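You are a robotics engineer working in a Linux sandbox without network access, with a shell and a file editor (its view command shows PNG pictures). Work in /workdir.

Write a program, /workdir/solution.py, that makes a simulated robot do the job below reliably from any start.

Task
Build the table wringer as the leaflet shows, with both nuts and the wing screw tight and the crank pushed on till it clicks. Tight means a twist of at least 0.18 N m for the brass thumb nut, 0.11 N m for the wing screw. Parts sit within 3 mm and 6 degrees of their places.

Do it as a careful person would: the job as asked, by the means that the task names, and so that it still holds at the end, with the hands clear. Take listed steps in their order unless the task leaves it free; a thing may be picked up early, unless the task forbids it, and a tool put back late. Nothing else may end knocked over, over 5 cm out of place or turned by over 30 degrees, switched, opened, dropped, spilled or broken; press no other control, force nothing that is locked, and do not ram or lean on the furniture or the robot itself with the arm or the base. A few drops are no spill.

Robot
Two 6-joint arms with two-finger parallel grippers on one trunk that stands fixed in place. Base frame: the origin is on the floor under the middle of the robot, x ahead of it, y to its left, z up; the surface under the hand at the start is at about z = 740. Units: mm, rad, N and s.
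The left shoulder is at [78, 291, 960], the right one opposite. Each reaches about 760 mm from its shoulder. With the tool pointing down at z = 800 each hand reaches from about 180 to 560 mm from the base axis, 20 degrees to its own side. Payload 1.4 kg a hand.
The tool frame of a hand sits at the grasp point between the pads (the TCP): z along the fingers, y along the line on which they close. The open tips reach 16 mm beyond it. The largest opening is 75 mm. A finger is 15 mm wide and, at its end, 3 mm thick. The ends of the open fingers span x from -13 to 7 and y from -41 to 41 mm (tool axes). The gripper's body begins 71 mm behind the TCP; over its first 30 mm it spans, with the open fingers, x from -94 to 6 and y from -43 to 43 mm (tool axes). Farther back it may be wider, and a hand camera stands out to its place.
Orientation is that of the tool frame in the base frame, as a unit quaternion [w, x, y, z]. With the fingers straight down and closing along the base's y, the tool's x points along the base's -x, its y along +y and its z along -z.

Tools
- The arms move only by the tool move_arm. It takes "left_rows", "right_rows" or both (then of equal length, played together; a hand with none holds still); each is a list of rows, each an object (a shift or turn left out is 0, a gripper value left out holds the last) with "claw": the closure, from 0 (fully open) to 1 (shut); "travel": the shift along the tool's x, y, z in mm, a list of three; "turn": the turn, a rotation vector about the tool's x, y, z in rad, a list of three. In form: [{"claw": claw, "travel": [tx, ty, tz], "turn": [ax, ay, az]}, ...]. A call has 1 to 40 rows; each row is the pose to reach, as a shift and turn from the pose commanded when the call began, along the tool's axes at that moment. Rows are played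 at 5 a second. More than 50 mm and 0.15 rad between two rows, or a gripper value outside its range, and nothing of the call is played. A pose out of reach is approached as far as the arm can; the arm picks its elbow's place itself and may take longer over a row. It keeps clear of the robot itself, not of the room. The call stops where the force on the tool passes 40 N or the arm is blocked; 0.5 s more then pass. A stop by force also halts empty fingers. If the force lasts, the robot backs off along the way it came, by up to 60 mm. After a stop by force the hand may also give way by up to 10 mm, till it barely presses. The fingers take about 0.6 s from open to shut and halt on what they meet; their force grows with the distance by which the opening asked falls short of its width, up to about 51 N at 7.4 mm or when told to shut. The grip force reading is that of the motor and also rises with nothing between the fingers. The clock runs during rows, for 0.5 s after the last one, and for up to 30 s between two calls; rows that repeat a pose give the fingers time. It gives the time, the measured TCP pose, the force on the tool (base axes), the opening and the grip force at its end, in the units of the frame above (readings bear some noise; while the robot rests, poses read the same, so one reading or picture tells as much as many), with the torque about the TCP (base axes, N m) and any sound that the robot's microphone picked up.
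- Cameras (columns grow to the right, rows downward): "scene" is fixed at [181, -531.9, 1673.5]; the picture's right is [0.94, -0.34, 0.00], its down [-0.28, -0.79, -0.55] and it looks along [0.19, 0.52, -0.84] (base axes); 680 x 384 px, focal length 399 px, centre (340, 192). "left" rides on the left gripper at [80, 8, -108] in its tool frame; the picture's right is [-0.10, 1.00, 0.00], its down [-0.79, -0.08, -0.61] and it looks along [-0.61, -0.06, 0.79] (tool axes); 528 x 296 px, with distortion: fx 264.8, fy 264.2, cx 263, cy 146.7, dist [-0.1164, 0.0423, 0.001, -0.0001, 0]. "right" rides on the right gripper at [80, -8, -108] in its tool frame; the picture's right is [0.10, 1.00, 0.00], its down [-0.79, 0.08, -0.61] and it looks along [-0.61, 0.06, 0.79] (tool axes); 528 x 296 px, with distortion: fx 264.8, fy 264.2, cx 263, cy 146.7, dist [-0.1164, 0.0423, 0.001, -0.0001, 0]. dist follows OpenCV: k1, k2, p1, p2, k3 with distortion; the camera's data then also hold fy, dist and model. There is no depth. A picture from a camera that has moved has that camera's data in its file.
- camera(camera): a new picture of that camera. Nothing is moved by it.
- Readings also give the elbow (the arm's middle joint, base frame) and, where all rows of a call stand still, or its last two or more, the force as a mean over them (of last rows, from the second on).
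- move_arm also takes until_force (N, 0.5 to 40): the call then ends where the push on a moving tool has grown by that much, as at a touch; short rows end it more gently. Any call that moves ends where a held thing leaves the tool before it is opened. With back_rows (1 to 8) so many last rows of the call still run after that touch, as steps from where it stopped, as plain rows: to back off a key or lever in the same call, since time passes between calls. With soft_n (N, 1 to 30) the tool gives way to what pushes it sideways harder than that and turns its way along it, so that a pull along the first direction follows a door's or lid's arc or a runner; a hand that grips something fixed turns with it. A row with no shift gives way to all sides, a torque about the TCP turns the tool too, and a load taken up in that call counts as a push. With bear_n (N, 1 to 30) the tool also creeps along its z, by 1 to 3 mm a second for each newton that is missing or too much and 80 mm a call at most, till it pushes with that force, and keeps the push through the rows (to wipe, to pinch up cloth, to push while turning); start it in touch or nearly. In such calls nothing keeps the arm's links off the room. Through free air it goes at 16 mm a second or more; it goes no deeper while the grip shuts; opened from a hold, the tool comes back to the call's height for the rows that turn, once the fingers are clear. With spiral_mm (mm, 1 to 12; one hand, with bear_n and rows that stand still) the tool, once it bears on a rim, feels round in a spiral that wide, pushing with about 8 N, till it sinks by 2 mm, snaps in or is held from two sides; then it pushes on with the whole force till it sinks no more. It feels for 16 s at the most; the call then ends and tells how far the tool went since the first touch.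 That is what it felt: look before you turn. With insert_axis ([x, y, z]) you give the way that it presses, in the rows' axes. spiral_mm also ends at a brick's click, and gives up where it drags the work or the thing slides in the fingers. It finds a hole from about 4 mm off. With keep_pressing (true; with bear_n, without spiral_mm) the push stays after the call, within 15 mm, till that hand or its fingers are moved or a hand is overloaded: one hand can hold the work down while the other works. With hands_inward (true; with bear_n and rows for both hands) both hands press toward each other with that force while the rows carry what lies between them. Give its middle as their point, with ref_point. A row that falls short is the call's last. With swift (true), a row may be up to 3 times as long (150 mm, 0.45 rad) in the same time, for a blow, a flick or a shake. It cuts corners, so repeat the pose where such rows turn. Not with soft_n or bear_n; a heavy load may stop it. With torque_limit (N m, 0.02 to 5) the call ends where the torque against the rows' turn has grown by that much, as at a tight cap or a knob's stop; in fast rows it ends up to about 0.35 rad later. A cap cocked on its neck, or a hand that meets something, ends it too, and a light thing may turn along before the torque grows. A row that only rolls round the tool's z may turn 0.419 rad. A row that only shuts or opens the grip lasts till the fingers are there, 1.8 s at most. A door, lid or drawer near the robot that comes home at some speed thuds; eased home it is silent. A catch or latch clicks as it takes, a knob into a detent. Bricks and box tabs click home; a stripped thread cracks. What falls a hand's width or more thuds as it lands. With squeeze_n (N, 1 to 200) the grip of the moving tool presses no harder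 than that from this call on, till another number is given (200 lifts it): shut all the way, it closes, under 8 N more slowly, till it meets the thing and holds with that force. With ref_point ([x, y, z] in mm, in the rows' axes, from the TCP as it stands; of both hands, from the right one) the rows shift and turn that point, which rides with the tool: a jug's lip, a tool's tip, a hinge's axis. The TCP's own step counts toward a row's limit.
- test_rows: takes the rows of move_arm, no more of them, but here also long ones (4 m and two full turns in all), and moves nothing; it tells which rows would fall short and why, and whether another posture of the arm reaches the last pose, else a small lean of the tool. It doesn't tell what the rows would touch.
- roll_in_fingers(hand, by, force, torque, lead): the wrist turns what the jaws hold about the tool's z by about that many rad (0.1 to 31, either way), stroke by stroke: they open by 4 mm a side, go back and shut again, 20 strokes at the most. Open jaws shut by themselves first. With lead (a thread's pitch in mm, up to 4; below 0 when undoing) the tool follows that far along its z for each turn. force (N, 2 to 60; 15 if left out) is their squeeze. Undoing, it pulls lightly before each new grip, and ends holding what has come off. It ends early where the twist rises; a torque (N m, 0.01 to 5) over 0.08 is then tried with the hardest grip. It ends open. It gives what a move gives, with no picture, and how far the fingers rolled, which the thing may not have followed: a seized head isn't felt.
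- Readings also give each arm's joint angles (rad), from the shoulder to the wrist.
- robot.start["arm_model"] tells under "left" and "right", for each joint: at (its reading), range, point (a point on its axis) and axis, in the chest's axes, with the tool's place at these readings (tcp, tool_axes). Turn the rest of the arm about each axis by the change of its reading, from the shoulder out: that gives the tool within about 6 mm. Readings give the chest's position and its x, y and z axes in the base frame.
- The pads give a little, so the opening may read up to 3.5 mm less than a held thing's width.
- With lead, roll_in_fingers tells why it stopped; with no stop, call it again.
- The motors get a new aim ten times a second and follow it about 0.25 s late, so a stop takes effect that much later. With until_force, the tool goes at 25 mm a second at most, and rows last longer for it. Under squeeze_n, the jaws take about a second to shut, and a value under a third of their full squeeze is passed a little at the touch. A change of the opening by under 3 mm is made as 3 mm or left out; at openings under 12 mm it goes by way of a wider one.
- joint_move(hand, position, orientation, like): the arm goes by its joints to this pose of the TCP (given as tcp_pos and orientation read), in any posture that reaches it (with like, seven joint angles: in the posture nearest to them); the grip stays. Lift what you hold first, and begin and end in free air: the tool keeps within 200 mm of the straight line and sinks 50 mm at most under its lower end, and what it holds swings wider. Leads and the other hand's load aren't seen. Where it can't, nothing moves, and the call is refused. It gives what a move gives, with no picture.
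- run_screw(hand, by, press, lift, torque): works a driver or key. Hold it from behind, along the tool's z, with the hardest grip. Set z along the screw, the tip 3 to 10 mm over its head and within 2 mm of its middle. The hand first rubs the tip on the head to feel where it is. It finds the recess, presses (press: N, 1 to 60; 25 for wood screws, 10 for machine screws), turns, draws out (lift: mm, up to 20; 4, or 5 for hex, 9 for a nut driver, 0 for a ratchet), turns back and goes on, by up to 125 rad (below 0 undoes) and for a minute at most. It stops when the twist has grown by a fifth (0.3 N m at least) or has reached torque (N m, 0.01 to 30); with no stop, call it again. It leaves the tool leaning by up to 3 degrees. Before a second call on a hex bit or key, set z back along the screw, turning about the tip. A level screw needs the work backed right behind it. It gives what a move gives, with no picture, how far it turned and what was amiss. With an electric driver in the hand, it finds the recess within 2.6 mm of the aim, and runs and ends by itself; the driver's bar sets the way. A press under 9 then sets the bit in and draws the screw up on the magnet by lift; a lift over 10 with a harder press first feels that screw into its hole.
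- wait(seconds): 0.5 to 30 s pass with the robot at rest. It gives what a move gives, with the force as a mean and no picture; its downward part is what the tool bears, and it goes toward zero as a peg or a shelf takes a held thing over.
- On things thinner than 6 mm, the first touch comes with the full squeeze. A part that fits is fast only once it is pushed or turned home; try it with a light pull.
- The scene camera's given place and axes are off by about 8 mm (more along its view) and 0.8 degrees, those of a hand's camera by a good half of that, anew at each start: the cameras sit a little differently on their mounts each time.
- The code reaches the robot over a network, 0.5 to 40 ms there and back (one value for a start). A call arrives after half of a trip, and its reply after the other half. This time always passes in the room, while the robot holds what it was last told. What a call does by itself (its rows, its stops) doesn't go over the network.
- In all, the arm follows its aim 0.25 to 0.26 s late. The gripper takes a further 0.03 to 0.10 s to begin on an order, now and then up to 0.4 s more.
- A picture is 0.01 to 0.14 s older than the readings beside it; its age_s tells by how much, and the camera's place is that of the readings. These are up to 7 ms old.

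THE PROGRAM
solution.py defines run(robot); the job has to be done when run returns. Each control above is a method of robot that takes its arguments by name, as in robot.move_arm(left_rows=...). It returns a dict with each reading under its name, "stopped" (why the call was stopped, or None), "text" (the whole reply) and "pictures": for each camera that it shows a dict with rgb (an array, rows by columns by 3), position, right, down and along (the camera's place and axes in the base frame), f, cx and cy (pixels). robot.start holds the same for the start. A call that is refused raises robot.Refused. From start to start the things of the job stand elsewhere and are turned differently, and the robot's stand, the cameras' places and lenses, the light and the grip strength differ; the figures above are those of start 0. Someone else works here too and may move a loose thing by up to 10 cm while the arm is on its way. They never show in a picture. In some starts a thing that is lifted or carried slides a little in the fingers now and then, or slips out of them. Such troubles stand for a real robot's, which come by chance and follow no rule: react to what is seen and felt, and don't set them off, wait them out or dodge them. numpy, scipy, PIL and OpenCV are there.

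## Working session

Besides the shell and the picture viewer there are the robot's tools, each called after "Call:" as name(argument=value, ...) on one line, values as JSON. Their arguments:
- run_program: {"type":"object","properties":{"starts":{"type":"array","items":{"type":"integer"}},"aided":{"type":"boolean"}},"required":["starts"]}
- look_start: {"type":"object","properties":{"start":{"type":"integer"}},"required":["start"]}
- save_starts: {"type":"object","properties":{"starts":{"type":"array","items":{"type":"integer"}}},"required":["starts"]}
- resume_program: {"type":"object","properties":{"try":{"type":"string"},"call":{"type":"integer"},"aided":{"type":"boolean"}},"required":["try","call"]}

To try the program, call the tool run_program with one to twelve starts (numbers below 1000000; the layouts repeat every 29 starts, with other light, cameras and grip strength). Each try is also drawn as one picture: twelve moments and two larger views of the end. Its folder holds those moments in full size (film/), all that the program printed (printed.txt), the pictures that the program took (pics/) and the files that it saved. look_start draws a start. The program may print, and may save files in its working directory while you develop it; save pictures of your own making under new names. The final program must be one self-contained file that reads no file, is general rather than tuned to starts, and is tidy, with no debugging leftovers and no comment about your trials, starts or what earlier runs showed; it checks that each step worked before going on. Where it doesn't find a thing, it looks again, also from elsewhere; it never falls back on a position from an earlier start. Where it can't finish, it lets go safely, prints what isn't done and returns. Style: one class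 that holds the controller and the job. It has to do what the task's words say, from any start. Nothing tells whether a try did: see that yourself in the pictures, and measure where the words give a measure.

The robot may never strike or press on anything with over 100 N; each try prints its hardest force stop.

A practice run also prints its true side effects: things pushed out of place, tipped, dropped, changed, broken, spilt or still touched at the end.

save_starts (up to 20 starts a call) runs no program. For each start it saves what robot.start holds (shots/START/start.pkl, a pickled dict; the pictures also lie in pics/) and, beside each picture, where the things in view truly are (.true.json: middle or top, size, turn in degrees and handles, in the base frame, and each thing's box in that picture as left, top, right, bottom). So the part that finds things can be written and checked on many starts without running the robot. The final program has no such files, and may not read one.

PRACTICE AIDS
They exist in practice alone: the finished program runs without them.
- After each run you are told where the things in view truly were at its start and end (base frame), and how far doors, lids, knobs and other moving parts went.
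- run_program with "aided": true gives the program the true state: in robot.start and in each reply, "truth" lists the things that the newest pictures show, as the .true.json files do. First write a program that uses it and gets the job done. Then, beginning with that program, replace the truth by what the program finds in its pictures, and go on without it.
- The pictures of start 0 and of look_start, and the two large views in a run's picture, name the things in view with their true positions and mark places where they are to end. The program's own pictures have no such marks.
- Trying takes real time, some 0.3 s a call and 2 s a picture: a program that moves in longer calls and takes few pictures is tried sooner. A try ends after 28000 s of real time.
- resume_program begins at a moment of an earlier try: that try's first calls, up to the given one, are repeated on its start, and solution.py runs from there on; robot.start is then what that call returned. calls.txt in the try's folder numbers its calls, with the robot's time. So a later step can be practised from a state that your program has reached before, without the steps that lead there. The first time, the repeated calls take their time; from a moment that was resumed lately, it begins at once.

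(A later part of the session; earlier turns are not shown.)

```bash
cd /workdir && cat src/n_job.py
```

```text
    # -- putting parts in -----------------------------------------------------------------------

    def bring(self, thing, goal):
        """Picks a thing up with a grip that suits its goal, if need be by way of other places."""
        for _ in range(8):
            if not self.handy(thing):
                thing.lost = not thing.seat
                raise Setback(f"the {thing.kind} is out of reach")
            if not thing.seat and self.pick_cost(thing) > POOR and self.rough_hold(thing):
                self.tug(thing)
                continue
            leg = self.plan(thing, goal)[0]
            self.pick(thing, leg)
            if leg.end is goal:
                return leg
            self.set_down(thing, leg.end, leg.end.poses[leg.last])
        raise Setback(f"the {thing.kind} does not get nearer to its place")

    def seat_tool(self, leg, mm):
        """The tool's pose that holds a leg's part at a distance from its seat."""
        return (self.frame.pose @ shift(mm * leg.spot.axis + leg.aside) @ leg.spot.pose @ leg.turn
                @ inv(leg.thing.held))

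    def offset(self, leg):
        """The way from the seat to the held part, in the frame's axes."""
        return (inv(self.frame.pose) @ self.tool(leg.hand) @ leg.thing.held - leg.spot.pose)[:3, 3]

    def level(self, leg):
        return self.offset(leg) @ leg.spot.axis

    def advance(self, leg, way, steer=False, step=4, **options):
        """Shifts a part along the frame's axes; the order keeps its lead on the lagging arm.

        Steering also makes up for what the part is off the line into its seat."""
        hand, tool, held = leg.hand, self.tool(leg.hand), leg.thing.held
        motion = shift(self.frame.pose[:3, :3] @ way)
        if steer:
            part, goal = tool @ held, self.seat_tool(leg, self.level(leg)) @ held
            turn = spin("z", 0.6 * yaw_of(goal @ inv(part)) * (leg.thing.model.radius > 70))
            motion = motion @ shift(0.8 * (goal - part)[:3, 3]) @ about(part[:3, 3], turn)
        here, there = self.aim(hand, np.array([tool, motion @ tool]))
        order = there @ inv(here) @ self.order[hand]
        return self.play(hand, self.line(self.order[hand], [order], step), hold=1, **options)

    def creep(self, leg, axis, mm, steer_above=np.inf):
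        """Leads a part down an axis in small steps, to a level; tells whether it got there."""
        levels, step = [self.offset(leg) @ axis], 2.5 if axis[2] else 4.5
        while levels[-1] > mm + 1:
            self.advance(leg, -min(step, levels[-1] - mm + step - 2) * axis, levels[-1] > steer_above)
            levels.append(self.offset(leg) @ axis)
            push = self.reply[leg.hand + "_force"] @ self.frame.pose[:3, :3] @ axis
            if levels[-1] > mm + 1 and (push > 16 or (len(levels) > 2 and levels[-3] - levels[-1] < 1.5)):
                return False
        return True

    def wiggle(self, leg, mm, radii=(4, 6.5, 9)):
        """Moves a part that has caught round in circles; tells whether it then got down to a level."""
        hand, axis = leg.hand, leg.spot.axis
        turns = np.arange(13) * 30 * DEG
        circle = np.c_[np.cos(turns), np.sin(turns)] @ np.eye(3)[axis == 0] @ self.frame.pose[:3, :3].T
        for radius in radii:
            level = self.level(leg)
            start = shift(self.frame.pose[:3, :3] @ axis) @ self.order[hand]
            self.play(hand, self.line(self.order[hand], [*shift(radius * circle) @ start, start], 5), hold=1)
            if self.level(leg) < level - 2 and self.creep(leg, axis, mm):
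                return True
        return self.level(leg) < mm + 1

    def centre(self, leg):
        """Finds the middle of a roller's play between the cheeks by feel; its ends are out of sight."""
        along, ends = np.array([1.0, 0, 0]), []
        self.advance(leg, np.array([0, 0, -10]))
        for side, mm in ((1, 7), (-1, 19)):
            self.advance(leg, side * mm * along)
            self.creep(leg, -side * along, -18)
            ends.append(self.offset(leg)[0])
        tool, thing = self.tool(leg.hand), leg.thing
        if ends[0] - ends[1] < 22:
            thing.held = thing.gripped = (inv(tool) @ shift(-np.mean(ends) * self.frame.pose[:3, 0])
                                          @ tool @ thing.held)
        self.advance(leg, 12 * along)

    def line_up(self, leg):
        """Looks at the part and the frame together."""
        pic = self.look(leg.hand)
        self.anchor(pic)
        fit = self.check_load(leg.hand, pic)
        if fit.share < 0.4 and fit.count > 40 and self.level(leg) > leg.spot.touches[0]:
            raise Setback(f"the {leg.thing.kind} can't be made out in the fingers")
        slid = untwist(leg.thing.held @ leg.thing.grip)
        if norm(slid[:3]) + 40 * norm(slid[3:]) > 6 and not self.feasible(
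                leg.hand, np.array([self.seat_tool(leg, mm) for mm in (self.level(leg), leg.drop)]), 0.02):
            raise Setback(f"the {leg.thing.kind} has slid in the fingers")

    def lead_in(self, leg):
        """Leads a part past each point at which it may catch; tells whether it got to its seat."""
        spot, end, seen = leg.spot, leg.drop or leg.spot.rest - 1, np.inf
        touches = [touch for touch in spot.touches if touch > end]
        for touch in touches + [end]:
            if touch == end:
                leg.aside = spot.bias
            way = self.level(leg) - touch - (5 if touch == end else 9)
            count = int(np.ceil((way - 2) / 20))
            for _ in range(count):
                if not self.advance(leg, -way / count * spot.axis, True, 6, until_force=22):
                    return False
            if touch < seen - 40 and touch > end:
                seen = touch
                self.line_up(leg)
            mm, steer_above = max(touch - 5, end), touch + 1 if touch > end else -np.inf
            if not self.creep(leg, spot.axis, mm, steer_above):
                if not leg.drop and self.level(leg) < spot.rest + 3:
                    if spot.rest:
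                        self.wiggle(leg, end, radii=(5,))
                    break
                if not self.wiggle(leg, max(mm, end + 2)):
                    return leg.drop > 0 and self.level(leg) < min(spot.touches) - 12
            if "roller" in spot.kind and touch == touches[0]:
                self.centre(leg)
        return True

    def insert(self, thing, leg, spot):
        """Brings a part into its seat, trying a little aside where it catches, and lets go of it."""
        leg.thing, leg.spot, leg.aside = thing, spot, np.zeros(3)
        leg.turn = inv(leg.end.pose) @ leg.end.ends[leg.last]
        leg.drop = norm((leg.end.poses - leg.end.ends)[leg.last][:3, 3])
        hovers = np.array([self.seat_tool(leg, spot.free + more) for more in (24, 12, 0)])
        self.travel(leg.hand, next((T for T in hovers if self.feasible(leg.hand, T[None], 0.06)), hovers[-1]))
        self.settle(leg.hand)
        try:
            self.line_up(leg)
            self.advance(leg, np.zeros(3), True)
            for aside in ASIDES:
                leg.aside = (2.5 if "roller" in spot.kind else 1) * np.dot(aside, np.eye(3)[spot.axis == 0])
                if self.lead_in(leg):
                    if spot.kind == "crank":
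                        self.relax(leg.hand)
                    pose = self.frame.pose @ shift(spot.rest * spot.axis + leg.aside) @ spot.pose @ (
                        np.eye(4) if spot.kind == "crank" else leg.turn)
                    self.let_go(leg.hand, pose, leg.end.slack)
                    return self.attach(thing, spot, pose)
                self.move(leg.hand, self.seat_tool(leg, spot.touches[0] + 14), 6, hold=1)
            raise Setback(f"the {thing.kind} does not go in")
        except Setback:
            if thing.hand:
                self.mishaps[leg.hand].append(self.seat_tool(leg, leg.drop))
                self.advance(leg, (spot.free - self.level(leg)) * spot.axis, step=8)
            raise

    def gauge(self, pic, thing, heights):
        """The way from a part's seat to the part, trying some heights; None if it does not show."""
        self.anchor(pic)
        back, others = inv(self.eye(pic)), self.occluders(pic, thing)
        axis = self.frame.pose[:3, :3] @ thing.seat.axis
        turns = np.arange(-45, 45, 5) * DEG if thing.kind == "screw" else 0
        x, y, z, turn = grid((-1.5, 0, 1.5), (-1.5, 0, 1.5), np.arange(-4, 4.1), turns)
        spread, best = np.diag([1.0] * 3 + [(1 / thing.model.radius) ** 2] * 3) + thing.model.slack, (0.6, None)
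        for k, height in enumerate(heights):
            T = back @ shift((height - self.height(thing)) * axis) @ thing.pose
            fit = seek(pic, thing.model, T, shift(x, y, z) @ spin("z", turn), spread, others)
            if fit.count >= 12:
                best = max(best, (fit.share - 0.1 * (k > 0), fit), key=lambda b: b[0])
            if best[0] > 0.75:
                break
        if best[1] is None:
            return None
        pose = inv(back) @ best[1].T
        offset = (inv(self.frame.pose) @ pose - thing.seat.pose)[:3, 3]
        thing.pose = (shift((offset @ thing.seat.axis - self.height(thing)) * axis) @ thing.pose
                      @ spin("z", yaw_of(inv(thing.pose) @ pose) * (thing.kind == "screw")))
        return offset

    def inspect(self, thing, hand):
        """Tells whether a part sits in its place; a doubt is settled by views from elsewhere."""
        spot, verdicts = thing.seat, []
        heights = np.r_[spot.rest, np.arange(spot.rest + 8, spot.touches[0] + 4, 8)]
        points = apply(thing.pose, thing.model.points)
        for view in range(4):
            offset = self.gauge(self.look_at(points) if view else self.look(hand), thing, heights)
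            if offset is not None:
                verdicts.append(offset @ spot.axis < spot.rest + 6 and (
                    thing.kind != "pan" or norm(offset[:2]) < 2.4))
                if verdicts[-1] or len(verdicts) > 1:
                    return verdicts[-1]
        if verdicts:
            return False
        thing.lost = True
        self.search(4)
        thing.lost = False
        return bool(thing.seat)

    def turning(self, thing, spot):
        """The hand, the grip and the range of angles with which a nut or screw is best turned."""
        thread, choices = THREADS[thing.kind], []
        angles = np.arange(144) * 5 * DEG
        for hand, tilt in product(HANDS, (0, 10, 20, 30)):
            grip = grips([(0, 0, thread.height)], (0,), (tilt,), 0, (thread.depth,)).poses[0]
            tools = self.frame.pose @ spot.pose @ spin("z", angles[:72]) @ grip
            good = self.reach(hand, np.stack([tools, shift(0, 0, spot.rest) @ tools])).min(0) > 0.07
            if good.any():
                good[good] = self.clearance(hand, tools[good], thread.opening, [thing], alone=True) > 4
                runs = np.flatnonzero(np.r_[True, ~np.tile(good, 2), True]) - 1
                k = np.diff(runs).argmax()
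                low, high = angles[runs[k] + 1], angles[runs[k + 1] - 1]
                arc = min(high - low, np.pi)
                arc -= (arc + 1e-6) % thread.sector - 1e-6
                choices.append(Record(hand=hand, grip=grip, arc=arc, low=(low + high - arc) / 2,
                                      merit=arc / DEG - tilt))
        best = max(choices, key=lambda choice: choice.merit, default=None)
        return best if best and best.arc > 85 * DEG else None

    def tighten(self, thing, spot):
        """Turns a nut or screw down, stroke by stroke, till it resists with the twist asked for."""
        thread, way = THREADS[thing.kind], self.turning(thing, spot)
        if way is None:
            raise Setback(f"no hand can turn the {thing.kind}")
        hand, high = way.hand, way.low + way.arc + 0.05

        def tools(angles):
            at = shift(thing.pose[:3, 3]) @ spin("z", yaw_of(self.frame.pose) + angles)
            return at @ way.grip

        def arc(a, b, step):
            return self.aim(hand, tools(np.linspace(a, b, int(abs(b - a) / step) + 2)[1:]))

        def first_angle():
            return high - (high - yaw_of(inv(self.frame.pose) @ thing.pose)) % thread.sector

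        lifts = np.array([35, 25, 15, 8])
        lift = lifts[np.argmax(self.reach(hand, self.backed(tools(high), lifts[:, None])) > 0.03)]
        self.travel(hand, self.backed(tools(high), lift), thread.opening)
        self.settle(hand)
        self.gauge(self.look(hand), thing, [self.height(thing)])
        self.approach(hand, tools(high), 2, 1, 8)
        angle, friction = high, []
        for stroke in range(int((self.height(thing) + 6) / PITCH * 2 * np.pi / way.arc)):
            if stroke % 5 == 4:
                self.gauge(self.look(hand), thing, [self.height(thing)])
            start = first_angle()
            self.play(hand, arc(angle, start, 0.26), hold=1, swift=True)
            self.set_fingers(hand, 0, squeeze_n=30)
            step = 0.13 if self.height(thing) > 2 else 0.08
            free = self.play(hand, arc(start, way.low, step), hold=0, torque_limit=0.15)
            angle = way.low
            if free:
                friction.append(self.reply[hand + "_torque"][2])
            else:
                angle = yaw_of(self.tool(hand) @ inv(tools(angle))) + angle
                angle = way.low + wrap(angle - way.low - way.arc / 2) + way.arc / 2
            enough, twists = np.clip(np.median(friction + [0.1]), 0.05, 0.2) + thread.twist, [0]
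            while min(twists[-2:]) < enough and angle > way.low - 0.1 and not free:
                angle -= 0.05
                self.move(hand, tools(angle), hold=1)
                twists.append(self.reply[hand + "_torque"][2])
            self.set_fingers(hand, thread.opening, squeeze_n=200)
            sunk = min(PITCH * (start - angle) / 2 / np.pi, max(self.height(thing), 0))
            thing.pose = shift(0, 0, -sunk) @ thing.pose @ spin("z", angle - start)
            if min(twists[-2:]) >= enough:
                self.move(hand, self.backed(tools(angle), lift), 8)
                return
        self.move(hand, self.backed(tools(angle), lift), 8)
        raise Setback(f"the {thing.kind} does not get tight")

    def pushing(self, crank, spot):
        """The best way to push on the crank's hub, as a leg; None if there is none."""
        tools, axis = self.frame.pose @ spot.pose @ PUSHES.poses, self.frame.pose[:3, 0]
        ways, best = shift(np.outer((-2, 30, -45), axis))[:, None] @ tools, (np.inf, None)
        for hand in HANDS:
            margin = self.reach(hand, ways).min(0)
            for k in np.argsort(np.where(margin > 0.04, PUSHES.costs + 2 * np.maximum(
                    1 - margin / 0.25, 0) ** 2, np.inf))[:min((margin > 0.04).sum(), 60)]:
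                gap = self.clearance(hand, ways[:2, k], 0, [crank] + self.all_of("wooden roller"), alone=True)
                cost = PUSHES.costs[k] + 2 * max(1 - margin[k] / 0.25, 0) ** 2 + 3 * max(
                    1 - gap.min() / 15, 0) ** 2
                if gap.min() > 4 and cost < best[0]:
                    best = cost, Record(hand=hand, spot=spot, aside=np.zeros(3), turn=np.eye(4), cost=cost,
                                        thing=Record(held=inv(PUSHES.poses[k]), model=crank.model))
        return best[1]

    def click_home(self, crank, spot):
        """Pushes the crank, which hangs loosely on its shaft, along the shaft till it clicks."""
        leg = self.pushing(crank, spot)
        if leg is None:
            raise Setback("no hand can push the crank home")
        self.travel(leg.hand, self.seat_tool(leg, 30), 0)
        self.settle(leg.hand)
        self.anchor(self.look(leg.hand))
        for _ in range(28):
            if (not self.advance(leg, -4 * spot.axis, True, 3) or self.clicked or self.level(leg) < -14
                    or self.reply[leg.hand + "_force"] @ self.frame.pose[:3, 0] > 33):
                break
        self.move(leg.hand, self.seat_tool(leg, 30), 8)
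        crank.sits = self.inspect(crank, leg.hand)
        if not (crank.sits and self.clicked):
            raise Setback("the crank does not click home")

    def height(self, thing):
        """How far a part in the frame is known to be from its seat."""
        return apply(inv(self.frame.pose), thing.pose[:3, 3]) @ thing.seat.axis - (
            thing.seat.pose[:3, 3] @ thing.seat.axis)

    def install(self, spot):
        """Brings one part to its seat, and sees to it that it sits there."""
        thing = next((thing for thing in self.things if thing.seat is spot), None)
        if thing is None or not (thing.sits or np.isinf(self.pick_cost(thing))):
            thing = thing or min((t for t in self.all_of(spot.kind) if not t.seat), key=self.pick_cost)
            leg, self.clicked = self.bring(thing, self.seating(spot)), False
            self.insert(thing, leg, spot)
            thing.sits = spot.kind == "crank" or self.inspect(thing, leg.hand)
            if not thing.sits:
                raise Setback(f"the {thing.kind} does not sit in its place")
            if not spot.rest and spot.kind != "crank":
                thing.pose = shift(0, 0, -self.height(thing)) @ thing.pose
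        if spot.kind in THREADS:
            self.tighten(thing, spot)
        elif spot.kind == "crank" and not self.clicked:
            self.click_home(thing, spot)

    # -- the job --------------------------------------------------------------------------------

    def search(self, tries):
        """Looks for the things that have fallen or were moved, beginning where they were last."""
        lost = [thing.pose[:3, 3] for thing in self.things if thing.lost]
        if any(map(self.missing, GROUPS)):
            away = norm(CELLS[:, None, :2] - np.array(lost)[:, :2]).min(1) if lost else abs(CELLS[:, 1]) / 8
            self.comb(np.exp(-(away / 110) ** 2) + 0.03 * np.exp(-(away / 350) ** 2), [], tries)

    def recover(self):
        """Puts back what a hand holds, and finds what is lost."""
        for thing in filter(None, self.load.values()):
            self.put_back(thing)
        self.search(12)
        lacking = [kind for group in GROUPS for kind in self.missing(group)]
        if lacking:
            raise Setback("not found: " + ", ".join(lacking))
        self.tell_ends(*self.all_of("wooden roller"))

    def persist(self, action, *arguments, tries=5):
        """Does a step; after a setback it puts things in order and begins the step anew."""
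        for attempt in range(1, tries + 1):
            try:
                self.recover()
                return action(*arguments)
            except Setback as setback:
                print(f"Setback: {setback}.")
                if attempt == tries:
                    raise

    def release(self, hand):
        """Puts back what a hand holds; failing that, lowers it on to whatever is under it."""
        try:
            self.put_back(self.load[hand])
        except Setback:
            if self.load[hand]:
                self.move(hand, shift(0, 0, TABLE - self.tool(hand)[2, 3]) @ self.tool(hand), 5, until_force=15)
                self.let_go(hand, self.tool(hand) @ self.load[hand].held, 10)

    def withdraw(self):
        """Sets down what the hands hold, and takes them out of the way."""
        for hand in sorted(HANDS, key=lambda hand: not self.load[hand]):
            try:
                if self.load[hand]:
                    self.release(hand)
                self.go(hand, PARKED[hand])
            except Setback as setback:
                print(f"The {hand} hand stays where it is: {setback}.")

    def work(self):
        """Does the job, or tells what is left of it."""
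        spots = [spot for step in STEPS for spot in step]
        try:
            self.learn_cameras()
            self.survey()
            self.persist(self.place_frame)
            while spots:
                self.persist(self.install, spots[0])
                spots.pop(0)
            print("The wringer is built.")
        except Exception as trouble:
            print(f"Stopped, as {trouble}. Not done: " + ", ".join(spot.kind for spot in spots) + ".")
        self.withdraw()
```

```bash
cd /workdir && cat src/a_head.py src/e_parts.py src/fz_grips.py src/l_hands.py
```

```text
"""Builds the table wringer with two soft arms and their hand cameras.

Every part has a solid model. Models are fitted to the edges in the pictures, and one Kalman
filter keeps both the places of the things and the errors of the arms. Grips and paths are
chosen by checking reach and clearance against the same models. Units are mm, rad, N and s.
"""
import re
from contextlib import suppress
from functools import lru_cache
from itertools import product
from types import SimpleNamespace as Record

import cv2
import numpy as np
from scipy.ndimage import map_coordinates
from scipy.sparse.csgraph import dijkstra
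from scipy.spatial.transform import Rotation

DEG = np.pi / 180
TABLE = 740.0
HANDS = ("left", "right")
SIDE = {"left": 1, "right": -1}
OTHER = {"left": "right", "right": "left"}
OPEN = 75.0


class Setback(Exception):
    """A step went wrong, and may be tried again."""


# ---------------------------------------------------------------------------------------------
# The wringer. Its x runs along the rollers to the crank, its front is at -y. The origin of each
# part is in the middle of its underside; that of a roller, crank or screw is on its axis.

SIGNS = (1, -1)
STUDS = ((100.0, -16.5), (-100.0, 16.5))
PIN_X, PIN_Y = 60.0, 57.6


def frame_shape():
    pieces = [box(-124.6, 115, -69.3, 69.3, 1, 12, "green"),
              prism([(-24, 12), (24, 12), (14, 97.7), (-14, 97.7)], "x", -123, -119.4, "red")]
    for stud in STUDS:
        pieces += [rod(stud, "z", 173, 213.5, 3.7, "steel"),
                   rod(stud, "z", 213.5, 217.5, 3.7, "steel", 2.2)]
    for s in SIGNS:
        pieces.append(prism([(-49.3, 12), (49.3, 12), (26.6, 56), (-26.6, 56)], "x",
                            s * 92.5, s * 107.5, "green"))
        for t in SIGNS:
            pin, tip = (s * PIN_X, t * PIN_Y), 91.5 if t > 0 else 110.5
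            post = [(t * 6.9, 56), (t * 26.6, 56), (t * 26.6, 173), (t * 10.8, 173), (t * 6.9, 167.3)]
            pieces += [prism(post, "x", s * 92.5, s * 107.5, "green"),
                       rod(pin, "z", 12, 86, 5.6, "green"), rod(pin, "z", 86, tip, 4, "steel"),
                       rod(pin, "z", tip, tip + 5.4, 4, "steel", 2.8)]
    return solid(pieces, 4)


def slider_shape(x, y, core, prongs, stuff):
    """A bearing or pressure block: a core between two flanges, each with two prongs."""
    pieces = [box(-8.95, 8.95, -5.55, 5.55, *core, stuff)]
    for s in SIGNS:
        pieces.append(box(s * 8.95, s * x, -y, y, *core, stuff))
        pieces += [box(s * 8.95, s * x, t * 7.25, t * y, *prongs, stuff) for t in SIGNS]
    return solid(pieces, 1.5)


def pan_shape():
    floor = [(s * x, t * y) for s, t, order in ((1, 1, 1), (-1, 1, -1), (-1, -1, 1), (1, -1, -1))
             for x, y in ((88.8, 45), (84, 49.9))[::order]]
    pieces = [prism(floor, "z", 0, 2, "white")]
    for s in SIGNS:
        for low, high, stuff in ((0, 19.9, "wall"), (19.9, 20, "rim")):
            pieces += [box(-84, 84, s * 47.2, s * 49.9, low, high, stuff),
                       box(s * 86.1, s * 88.8, -45, 45, low, high, stuff)]
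    return solid(pieces, 4)


def roller_shape(long_end, stuff):
    return solid([rod((0, 0), "x", -85.4, 85.4, 22, stuff), rod((0, 0), "x", -115.6, -85.4, 6, "steel"),
                  rod((0, 0), "x", 85.4, long_end, 6, "steel")])


def spring_shape():
    bow = ((0, 20.6), (20, 19.2), (45, 13.6), (80, 8.3), (117.8, 8.3))
    pieces = [box(s * 115.3, s * 117.8, -6, 6, 0, 5.8, "blue") for s in SIGNS]
    pieces += [prism([(s * a, b), (s * c, d), (s * c, d - 2.5), (s * a, b - 2.5)], "y", -6, 6, "blue")
               for s in SIGNS for (a, b), (c, d) in zip(bow, bow[1:])]
    return solid(pieces)


def screw_shape():
    wing = [(s * x, z) for s in SIGNS
            for x, z in ((22.3, 44), (24.5, 46.2), (24.5, 57), (22.3, 59.2))[::s]]
    return solid([prism(wing, "y", -3.8, 3.8, "black"), rod((0, 0), "z", 40, 57.5, 7.8, "black"),
                  rod((0, 0), "z", 2, 40, 3.85, "steel"), rod((0, 0), "z", 0, 2, 2.3, "steel", 3.85)],
                 1.5, rocking=5 * DEG)


def crank_shape():
    return solid([rod((0, 0), "x", 0, 21.4, 11.7, "red"), rod((0, 0), "x", -0.02, 0.01, 6.9, "hole"),
                  box(12.1, 18.7, 9, 65.4, -7.4, 7.4, "red"),
                  rod((60, 0), "x", 18.7, 25.7, 5, "beech", 12), rod((60, 0), "x", 25.7, 66, 12, "beech"),
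                  rod((60, 0), "x", 66, 69, 12, "beech", 10.5)], 2)


SHAPES = {
    "frame": frame_shape(),
    "pan": pan_shape(),
    "bearing": slider_shape(12.6, 14, (0, 15.8), (15.8, 21.3), "brass"),
    "wooden roller": roller_shape(137, "beech"),
    "top roller": roller_shape(115.6, "white"),
    "block": slider_shape(12.4, 13.6, (7.3, 25.9), (0, 7.3), "black"),
    "spring": spring_shape(),
    "beam": solid([box(-114, 114, -27, 27, 0, 16, "red"), rod((0, 0), "z", 16, 20.1, 10.4, "brass"),
                   hole((0, 0), 20.1, 4.45)] + [hole(stud, 16, 4.45) for stud in STUDS]),
    "collar": solid([rod((0, 0), "z", 0, 12, 9.5, "steel"), hole((0, 0), 12, 4.3)], 1.5),
    "nut": solid([rod((0, 0), "z", 5.2, 17, 13.35, "brass"), hole((0, 0), 17, 4.15)], 1.5),
    "screw": screw_shape(),
    "board": solid([box(-80, 80, -25, 25, 0, 12, "wood")]
                   + [hole((s * PIN_X, 0), 12, 4.7) for s in SIGNS]),
    "guide": solid([rod((0, 0), "z", 0, 22, 10.1, "yellow"), hole((0, 0), 22, 4.4)], 1.5),
    "crank": crank_shape(),
    "holder": solid([box(-21.7, 21.7, -21.7, 21.7, 0, 37.5, "wood"), hole((0, 0), 37.5, 4.85)], 2),
    "cradle": solid([box(-82, 82, -72, 72, 0, 8, "wood")]
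                    + [box(-75, 75, s * y - 3, s * y + 3, 8, 15, "wood")
                       for s in SIGNS for y in (21, 61)], 4),
    "leaflet": solid([prism([(0, 5), (150, 265), (152, 264), (2, 4)], "y", -211, 211, "paper")], 8),
}
# How a thing lies on the table, where it does not stand on its origin; on what else it may lie.
LYING = {"wooden roller": shift(0, 0, 22), "top roller": shift(0, 0, 22), "crank": shift(0, 0, 11.9),
         "screw": shift(0, 40, 7.8) @ spin("x", 90 * DEG)}
SUPPORTS = {"wooden roller": ("cradle", 8), "top roller": ("cradle", 8), "board": ("holder", 37.5)}
# Into how many like sectors a turn about the vertical divides; 0 for round things.
FOLDS = {"frame": 1, "wooden roller": 1, "screw": 1, "crank": 1, "leaflet": 1, "holder": 4,
         "collar": 0, "nut": 0, "guide": 0}


@lru_cache(None)
def skin(kind, step=9):
    """Points spread evenly over a thing."""
    model = SHAPES[kind]
    step = min(model.radius / 3, step)
    points = np.stack(grid(*(np.linspace(a, b, int((b - a) / step) + 2)
                             for a, b in zip(model.low, model.high))), 1)
    return points[abs(distance(model, points) + step / 6) < step / 2]


# ---------------------------------------------------------------------------------------------
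# How each part may be gripped, and where it belongs.

def grips(points, yaws, tilts, width, depths=(9,), leans=(0,), best=10):
    """Tool poses in a part's axes that pinch it at a depth beyond the TCP; angles in degrees."""
    k, yaw, tilt, lean, depth = grid(range(len(points)), yaws, tilts, leans, depths)
    at = np.array(points, float)[k]
    poses = (shift(at) @ spin("z", yaw * DEG) @ spin("x", lean * DEG) @ spin("y", -tilt * DEG)
             @ DOWN @ shift(0, 0, -depth))
    return Record(poses=poses, width=width, tilts=tilt, leans=lean, costs=(
        ((tilt - best) / 45) ** 2 + (at[:, 0] / 50) ** 2 + abs(lean) / 30 + (depth - depths[0]) / 4))


def joined(*sets):
    return Record(width=sets[0].width, **{key: np.concatenate([vars(one)[key] for one in sets])
                                          for key in ("poses", "tilts", "leans", "costs")})


def clear_of_crank(choice, opening, back=0):
    """Those of some tool poses at which the fingers, drawn back along x, are clear of the crank."""
    balls = hand_balls("left", opening)
    centres = apply(shift(back, 0, 0) @ choice.poses, balls[:, :3])
    gaps = distance(SHAPES["crank"], centres.reshape(-1, 3)).reshape(len(centres), -1) - balls[:, 3]
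    return Record(**{key: value[gaps.min(1) > 2] if np.ndim(value) else value
                     for key, value in vars(choice).items()})


def pushes():
    """Tool poses in the crank's axes that put the edge of the shut fingertips on the end of its hub."""
    side, slope, roll = grid(np.arange(-120, 121, 20), np.arange(15, 76, 10), np.arange(0, 360, 30))
    turns = spin("x", side * DEG) @ spin("z", -slope * DEG) @ spin("y", -90 * DEG) @ spin("z", roll * DEG)
    tips = (1, 0, 16) - np.clip(4 * turns[:, 0, :3], -1, 1) * (5.5, 2.8, 0)
    return clear_of_crank(Record(poses=shift(21.4, 0, 0) @ turns @ shift(-tips), costs=slope / 60), 0, 4)


PUSHES = pushes()
TILTS = (-30, -20, -10, 0, 10, 20, 30, 38, 45)
ROLLER_GRIPS = grips([(x, 0, 0) for x in (-40, -20, 0, 20, 40)], (0, 180), TILTS[1:], 44, (4, 9, 12))
GRIPS = {
    "pan": grips([(x, 48.6, 13) for x in (-43, -20, 0, 20, 43)], (0, 180), TILTS[1:], 2.7),
    "bearing": grips([(0, 0, 15)], (90,), TILTS, 25.2, best=0),
    "wooden roller": ROLLER_GRIPS,
    "top roller": ROLLER_GRIPS,
    "block": grips([(0, 0, 21)], (90,), TILTS, 24.8),
    "spring": grips([(0, 0, 19)], (0,), TILTS, 12, (6,)),
    "beam": grips([(x, 0, 12) for x in (-20, 0, 20)], (0,), TILTS, 54, (7,)),
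    "collar": grips([(0, 0, 10.5)], (0,), TILTS[1:], 19, (9.5,)),
    "nut": grips([(0, 0, 13)], (0,), TILTS[1:], 26.7, (7,)),
    "screw": grips([(0, 0, 51.5)], (90,), (-90, -70, -50, -42, 0, 42, 50, 70, 90), 49, (12,), best=0),
    "board": joined(
        grips([(x, 0, 10.5) for x in (-40, -20, 0, 20, 40)], (0,), TILTS[1:], 50, (9.5,)),
        *(grips([(x, 0, 6) for x in (-15, 0, 15)], (0,), (0, 15, 30, 45), 50, (depth,), (-lean, lean))
          for lean, depth in ((25, 2), (32, -1)))),
    "guide": grips([(0, 0, 15)], (0,), TILTS, 20.2, (7,)),
    "crank": clear_of_crank(grips([(15.4, y, 0) for y in range(21, 42, 4)], (90, -90),
                                  (-45, -38) + TILTS + (50,), 7.5, (9, 12)), 16),
}


def tugs(points, opening, depths=(7, 10, 13)):
    return grips(points, range(0, 360, 15), (-30, -20, -10, 0, 15, 30, 40, 45, 49, 52, 55),
                 opening, depths)


def ring(radius, z):
    return [(0, 0, z), (radius, 0, z), (-radius, 0, z), (0, radius, z), (0, -radius, z)]


# Rough holds on things as they lie, for those that are out of the reach of all proper grips. The
# flat ones are not pinched, but drawn along under the fingertips.
TUGS = {
    "pan": tugs([(x, y, 13) for s in SIGNS for x, y in ((87.5 * s, 0), (0, 48.6 * s))], 30),
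    "bearing": tugs(ring(5, 13), 52), "block": tugs(ring(5, 20), 52), "nut": tugs(ring(4, 13), 45),
    "collar": tugs(ring(3, 10), 38), "guide": tugs(ring(3, 16), 40),
    "spring": tugs([(x, 0, 12) for x in (-45, 0, 45)], 34, (10, 13)),
    "screw": tugs([(0, 10, 7.8), (0, -8, 7.8)], 74, (11, 13)),
    "crank": tugs([(10, 0, 12), (15, 30, 12), (45, 60, 12)], 48),
    "beam": tugs([(x, y, 23) for x in (-70, -30, 30, 70) for y in (-15, 0, 15)], 24, (16,)),
    "board": tugs([(x, y, 19) for x in (-40, -20, 0, 20, 40) for y in (-14, 0, 14)], 24, (16,)),
}
FLAT_THINGS = ("beam", "board")
# What a grip costs that is only a last resort.
POOR = 10

# The motions that leave a part as it was.
HALF_TURNS, ANY_TURN = spin("z", np.array([0, np.pi])), spin("z", np.arange(24) * 15 * DEG)
ROLLS = spin("x", np.array([0, -9, 9, -17, 17, -24, 24, -31, 31]) * DEG)
ALIKE = {"wooden roller": ROLLS, "top roller": ROLLS, "crank": np.eye(4)[None],
         "collar": ANY_TURN, "nut": ANY_TURN, "guide": ANY_TURN}


def seat(kind, x, y, z, touches, free, drops=(0,), rest=0, bias=0, axis=(0, 0, 1)):
    """A part's place in the frame. It may catch at the heights `touches`, is clear of all at the
    height `free`, and may be let go `drops` above its place and `bias` along x from it; a thread
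    holds it up by `rest`."""
    level = np.dot((x, y, z), axis)
    return Record(kind=kind, pose=shift(x, y, z) @ spin("x", -90 * DEG * axis[0]), drops=drops,
                  touches=np.subtract(touches, level), free=free - level, rest=rest,
                  bias=np.array([bias, 0, 0]), axis=np.array(axis, float))


STEPS = [
    [seat("pan", 0, 0, 12, (173, 116, 86, 35), 232, (0, 8, 16, 25))],
    [seat("bearing", 100 * s, 0, 56, (173,), 226, (20, 30, 40, 50, 60, 70), bias=s) for s in SIGNS],
    [seat("wooden roller", 0, 0, 78, (179, 99), 232, (0, 8))],
    [seat("top roller", 0, 0, 122, (179,), 232)],
    [seat("block", 100 * s, 0, 122, (173, 165), 226, (12, 18, 26), bias=s) for s in SIGNS],
    [seat("spring", 0, 0, 142, (173, 148), 222)],
    [seat("beam", 0, 0, 173, (217.5,), 232)],
    [seat("collar", *stud, 189, (217.5,), 232) for stud in STUDS],
    [seat("nut", *stud, 201, (217.5,), 232, rest=9) for stud in STUDS],
    [seat("screw", 0, 0, 162, (193.1,), 208, rest=12)],
    [seat("board", 0, PIN_Y, 86, (97,), 112), seat("board", 0, -PIN_Y, 86, (116,), 131)],
    [seat("guide", PIN_X * s, -PIN_Y, 98, (116,), 131) for s in SIGNS],
    [seat("crank", 118.5, 0, 78, (138,), 160, axis=(1, 0, 0))],
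]
# Shifts across the way in, for further tries at a part that catches.
ASIDES = ((0, 0), (0, 0), (2.5, 0), (-2.5, 0), (0, 2.5), (0, -2.5))
# Where a threaded part is pinched to be turned, the angle after which it looks the same to the
# fingers, and the twist (N m) to which it is brought.
PITCH = 1.25
THREADS = {"nut": Record(height=13, depth=7, opening=42, sector=5 * DEG, twist=0.3),
           "screw": Record(height=51.5, depth=7, opening=64, sector=90 * DEG, twist=0.2)}

# The frame is too heavy to be carried or dragged, but one end of it can be lifted and swung round.
# From these stations (x, yaw and a range of y) the arms reach all of its seats.
STATIONS = np.array([flat(x, y, yaw * DEG) for x, yaws, first, last in (
    (350, (35, 215), -140, 10), (350, (46, 226), -140, 120), (350, (55, 235), -180, 220),
    (364, (28,), -130, 240), (378, (34, 214), -130, 10), (378, (45, 225), -180, 240),
    (378, (55, 64, 235, 244), -180, 70), (406, (35, 215), 30, 240), (406, (46, 226), -180, 10),
    (406, (57, 237), -180, 70), (436, (50, 230), -200, -150), (436, (35, 215), 130, 240))
    for yaw in yaws for y in range(first, last + 1, 25)])
CHEEKS = np.array([(100.0, 0, 0), (-100.0, 0, 0)])
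CHEEK_GRIPS = (grips([(100, 17 * s, 158) for s in SIGNS], (90, -90), (0, 20, 35), 15),
               grips([(100, 0, 158)], (0, 180), (0, 20, 35), 53.2))
HEAVE = 30
FOOTPRINT, WORK_ZONE = (-124.6, 115, 69.3), (-155, 205, 100)
FIXTURES = ("leaflet", "cradle", "holder")


def apart(poses, others):
    """For two stacks of the frame's poses, how far its two cheeks have to go from one to the other."""
    a, b = ((apply(T, CHEEKS) @ (1, 1j, 0)).astype("c8") for T in (poses, others))
    return abs(a[:, None, 0] - b[:, 0]) + abs(a[:, None, 1] - b[:, 1])


def swinging(end, angle, shares):
    """The frame's motion while one end swings; it turns on the leading corner of the other."""
    x, y = np.where(end > 0, FOOTPRINT[0], FOOTPRINT[1]), 55 * end * np.sign(angle)
    return about(np.stack([x, y, 0 * x], -1), spin("z", angle * shares))


def thing_at(kind, pose):
    return Record(kind=kind, model=SHAPES[kind], pose=pose, hand=None, seat=None, sits=False,
                  lost=False, unsure=False)


# The things to be found, the larger ones first, and the first views of each hand.
GROUPS = [{"beam": 1, "pan": 1, "wooden roller": 1, "spring": 1}, {"top roller": 1},
          {"board": 2, "crank": 1},
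          {"holder": 1, "screw": 1, "block": 2, "bearing": 2, "nut": 2, "guide": 2, "collar": 2}]
VIEWS = [(240, 480, 1020, 20, 3), (330, 480, 1060, 15, 15), (330, 400, 1025, 85, 0),
         (330, 200, 1025, 60, 0), (330, 120, 1060, -15, 15), (240, 130, 1020, -20, 3),
         (330, 330, 1025, -80, 0), (300, 520, 1020, -60, 0)]


CELLS = np.stack(grid(np.arange(170, 730, 20), np.arange(-720, 721, 20), TABLE + 8), 1)
    # -- picking up and putting down ------------------------------------------------------------

    def approach(self, hand, target, tolerance=1.2, tries=3, step=4.0):
        """Goes slowly to a pose, and makes up for what the readings say is missing."""
        if not self.move(hand, target, step, hold=1):
            raise Setback(f"the {hand} hand was stopped: {self.reply['stopped']}")
        for _ in range(tries):
            miss = target[:3, 3] - self.tool(hand)[:3, 3]
            if norm(miss) < tolerance:
                break
            self.play(hand, [shift(0.6 * miss * min(1, 4 / norm(miss))) @ self.order[hand]], hold=1)

    def pick(self, thing, leg):
        hand, width = leg.hand, GRIPS[thing.kind].width
        turn = inv(leg.start.pose) @ leg.start.poses[leg.first]

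        def target():
            return thing.pose @ turn @ leg.grip

        openings = np.minimum(width + np.array([24, 17, 10, 7]), OPEN)
        room = [self.clearance(hand, np.array([target(), self.backed(target(), 20)]), w, [thing]).min()
                for w in openings]
        opening = openings[np.argmax(np.minimum(room, 5))]
        self.travel(hand, self.backed(target(), 40), opening)
        self.find_again(thing, hand)
        self.move(hand, self.backed(target(), 16), 12, hold=0)
        self.approach(hand, target(), 1.8, 2)
        self.set_fingers(hand, 0)
        if not width - 4.5 < self.width(hand) < width + 2.5:
            self.set_fingers(hand, opening)
            self.move(hand, self.backed(target(), 40), 10)
            self.doubt(thing, 12, 0.15)
            self.mishaps[hand].append(target())
            raise Setback(f"the grip on the {thing.kind} missed")
        held = inv(self.tool(hand)) @ thing.pose @ turn
        slip = untwist(held @ leg.grip) * (1, 0, 1, 0, 1, 0)
        thing.held = thing.gripped = twist(slip) @ inv(leg.grip)
        if not thing.seat:
            thing.home = self.resting(thing, thing.pose)
        thing.hand, thing.seat, thing.grip, self.load[hand] = hand, None, leg.grip, thing
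        self.move(hand, shift(leg.start.way[1:]) @ target(), [8] + [20] * (len(leg.start.way) - 2))
        self.check_load(hand, self.look(hand))

    def tug(self, thing):
        """Brings a thing that has no proper grip to a better place, by a rough hold."""
        hand, tool = self.rough_hold(thing)
        opening, pressed, grip = TUGS[thing.kind].width, thing.kind in FLAT_THINGS, inv(thing.pose) @ tool
        lift = 60 if thing.model.radius < 70 else 0
        way = self.tug_way(thing, hand, tool, lift)
        self.travel(hand, self.backed(tool, 35), opening)
        self.find_again(thing, hand)
        tool = thing.pose @ grip
        self.move(hand, self.backed(tool, 14), 12, hold=0)
        self.approach(hand, tool, 1.8, 2)
        if pressed:
            tool = shift(0, 0, -5 - self.clearance(hand, tool[None], opening, alone=True)[0]) @ tool
        else:
            self.set_fingers(hand, 0)
        if self.width(hand) > 0.6 or thing.kind == "pan":
            self.move(hand, shift([(0, 0, lift), way + (0, 0, lift), way]) @ tool, (6, 10, 6))
            thing.pose = shift(way) @ thing.pose
        self.set_fingers(hand, opening)
        self.move(hand, self.backed(self.truly(hand, self.order[hand]), np.array([[15], [70]])), (6, 15))
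        thing.lost = True
        self.collect([self.look(hand)])
        self.recover()

    def find_again(self, thing, hand):
        """Measures the thing that a hand is about to take."""
        self.settle(hand)
        self.loosen(thing, 1.5, 1.5 / thing.model.radius)
        if not self.locate(self.look(hand), thing, 0.65, insist=True).good:
            thing.lost = True
            raise Setback(f"the {thing.kind} is not where it was")

    def check_load(self, hand, pic):
        """Finds how the thing sits in the fingers; tells whether it could be made out."""
        thing, back, others = self.load[hand], inv(self.mount[hand]), self.occluders(pic, self.load[hand])
        J = untwist(inv(thing.gripped) @ twist(1e-4 * np.eye(6)) @ thing.gripped).T / 1e-4
        spread = J @ np.diag(np.array([1.5, 0.3, 1.2, 0.012, 0.04, 0.012]) ** 2) @ J.T + thing.model.slack
        fit = fit_edges(pic, thing.model, back @ thing.gripped, spread, others, back @ thing.held,
                        (5, 3, 2.5))
        for scale in (1, 2):
            if fit.share < 0.85 - 0.1 * scale:
                x, z, turn = grid(np.arange(-9, 9.1, 1.5), np.arange(-4.5, 15.1, 1.5),
                                  np.arange(-15, 15.1, 1.5) * scale / np.clip(thing.model.radius, 40, 60))
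                slides = inv(thing.held) @ shift(x, 0, z) @ about((0, 0, 8), spin("y", turn)) @ thing.held
                other = seek(pic, thing.model, back @ thing.held, slides, spread, others)
                if other.share > max(fit.share + 0.15, 0.65):
                    fit, thing.gripped = other, self.mount[hand] @ other.T
        if fit.share > 0.6:
            thing.held = self.mount[hand] @ fit.T
        return fit

    def let_go(self, hand, pose, slack, doubt=(2.0, 0.03)):
        """Opens the fingers and draws back; the thing is then expected at a pose."""
        thing = self.load[hand]
        self.set_fingers(hand, self.width(hand) + slack + 2)
        thing.pose, thing.hand, self.load[hand] = pose, None, None
        self.doubt(thing, *doubt)
        tool = self.truly(hand, self.order[hand])
        self.move(hand, [self.backed(tool, 14), self.backed(tool, 38)], [6, 15], hold=1)

    def set_down(self, thing, place, pose):
        """Lays a thing down level; one that has turned too far in the fingers, on its lowest edge."""
        hand = thing.hand
        self.travel(hand, shift(place.way[-1]) @ pose @ thing.grip)
        self.settle(hand)
        self.check_load(hand, self.look(hand))
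        target = pose @ inv(thing.held)
        if not self.feasible(hand, np.array([target, self.backed(target, 35)]), 0.01):
            target = pose @ thing.grip
            low = [apply(T, thing.model.corners)[:, 2].min() for T in (pose, target @ thing.held)]
            target = shift(0, 0, max(low[0] - low[1], 0)) @ target
        self.move(hand, shift(0, 0, 12) @ target, 12, hold=0)
        self.move(hand, shift(0, 0, -1) @ target, 4, hold=1)
        self.let_go(hand, place.pose, 10, (3, 0.05))
        self.locate(self.look(hand), thing)

    def feasible(self, hand, tools, margin=0.04):
        """Whether a hand, as it is, can take all of some poses."""
        return (self.reach(hand, tools).min() > margin
                and self.clearance(hand, tools, self.width(hand), alone=True).min() > 0)

    def put_back(self, thing):
        """Sets a thing down where it was taken from, or else on any place that the grip allows."""
        for place in [thing.home] + self.stopovers(thing):
            for pose in place.poses:
                if self.feasible(thing.hand, shift(place.way) @ pose @ thing.grip):
                    return self.set_down(thing, place, pose)
        raise Setback(f"there is no place to put down the {thing.kind}")
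```

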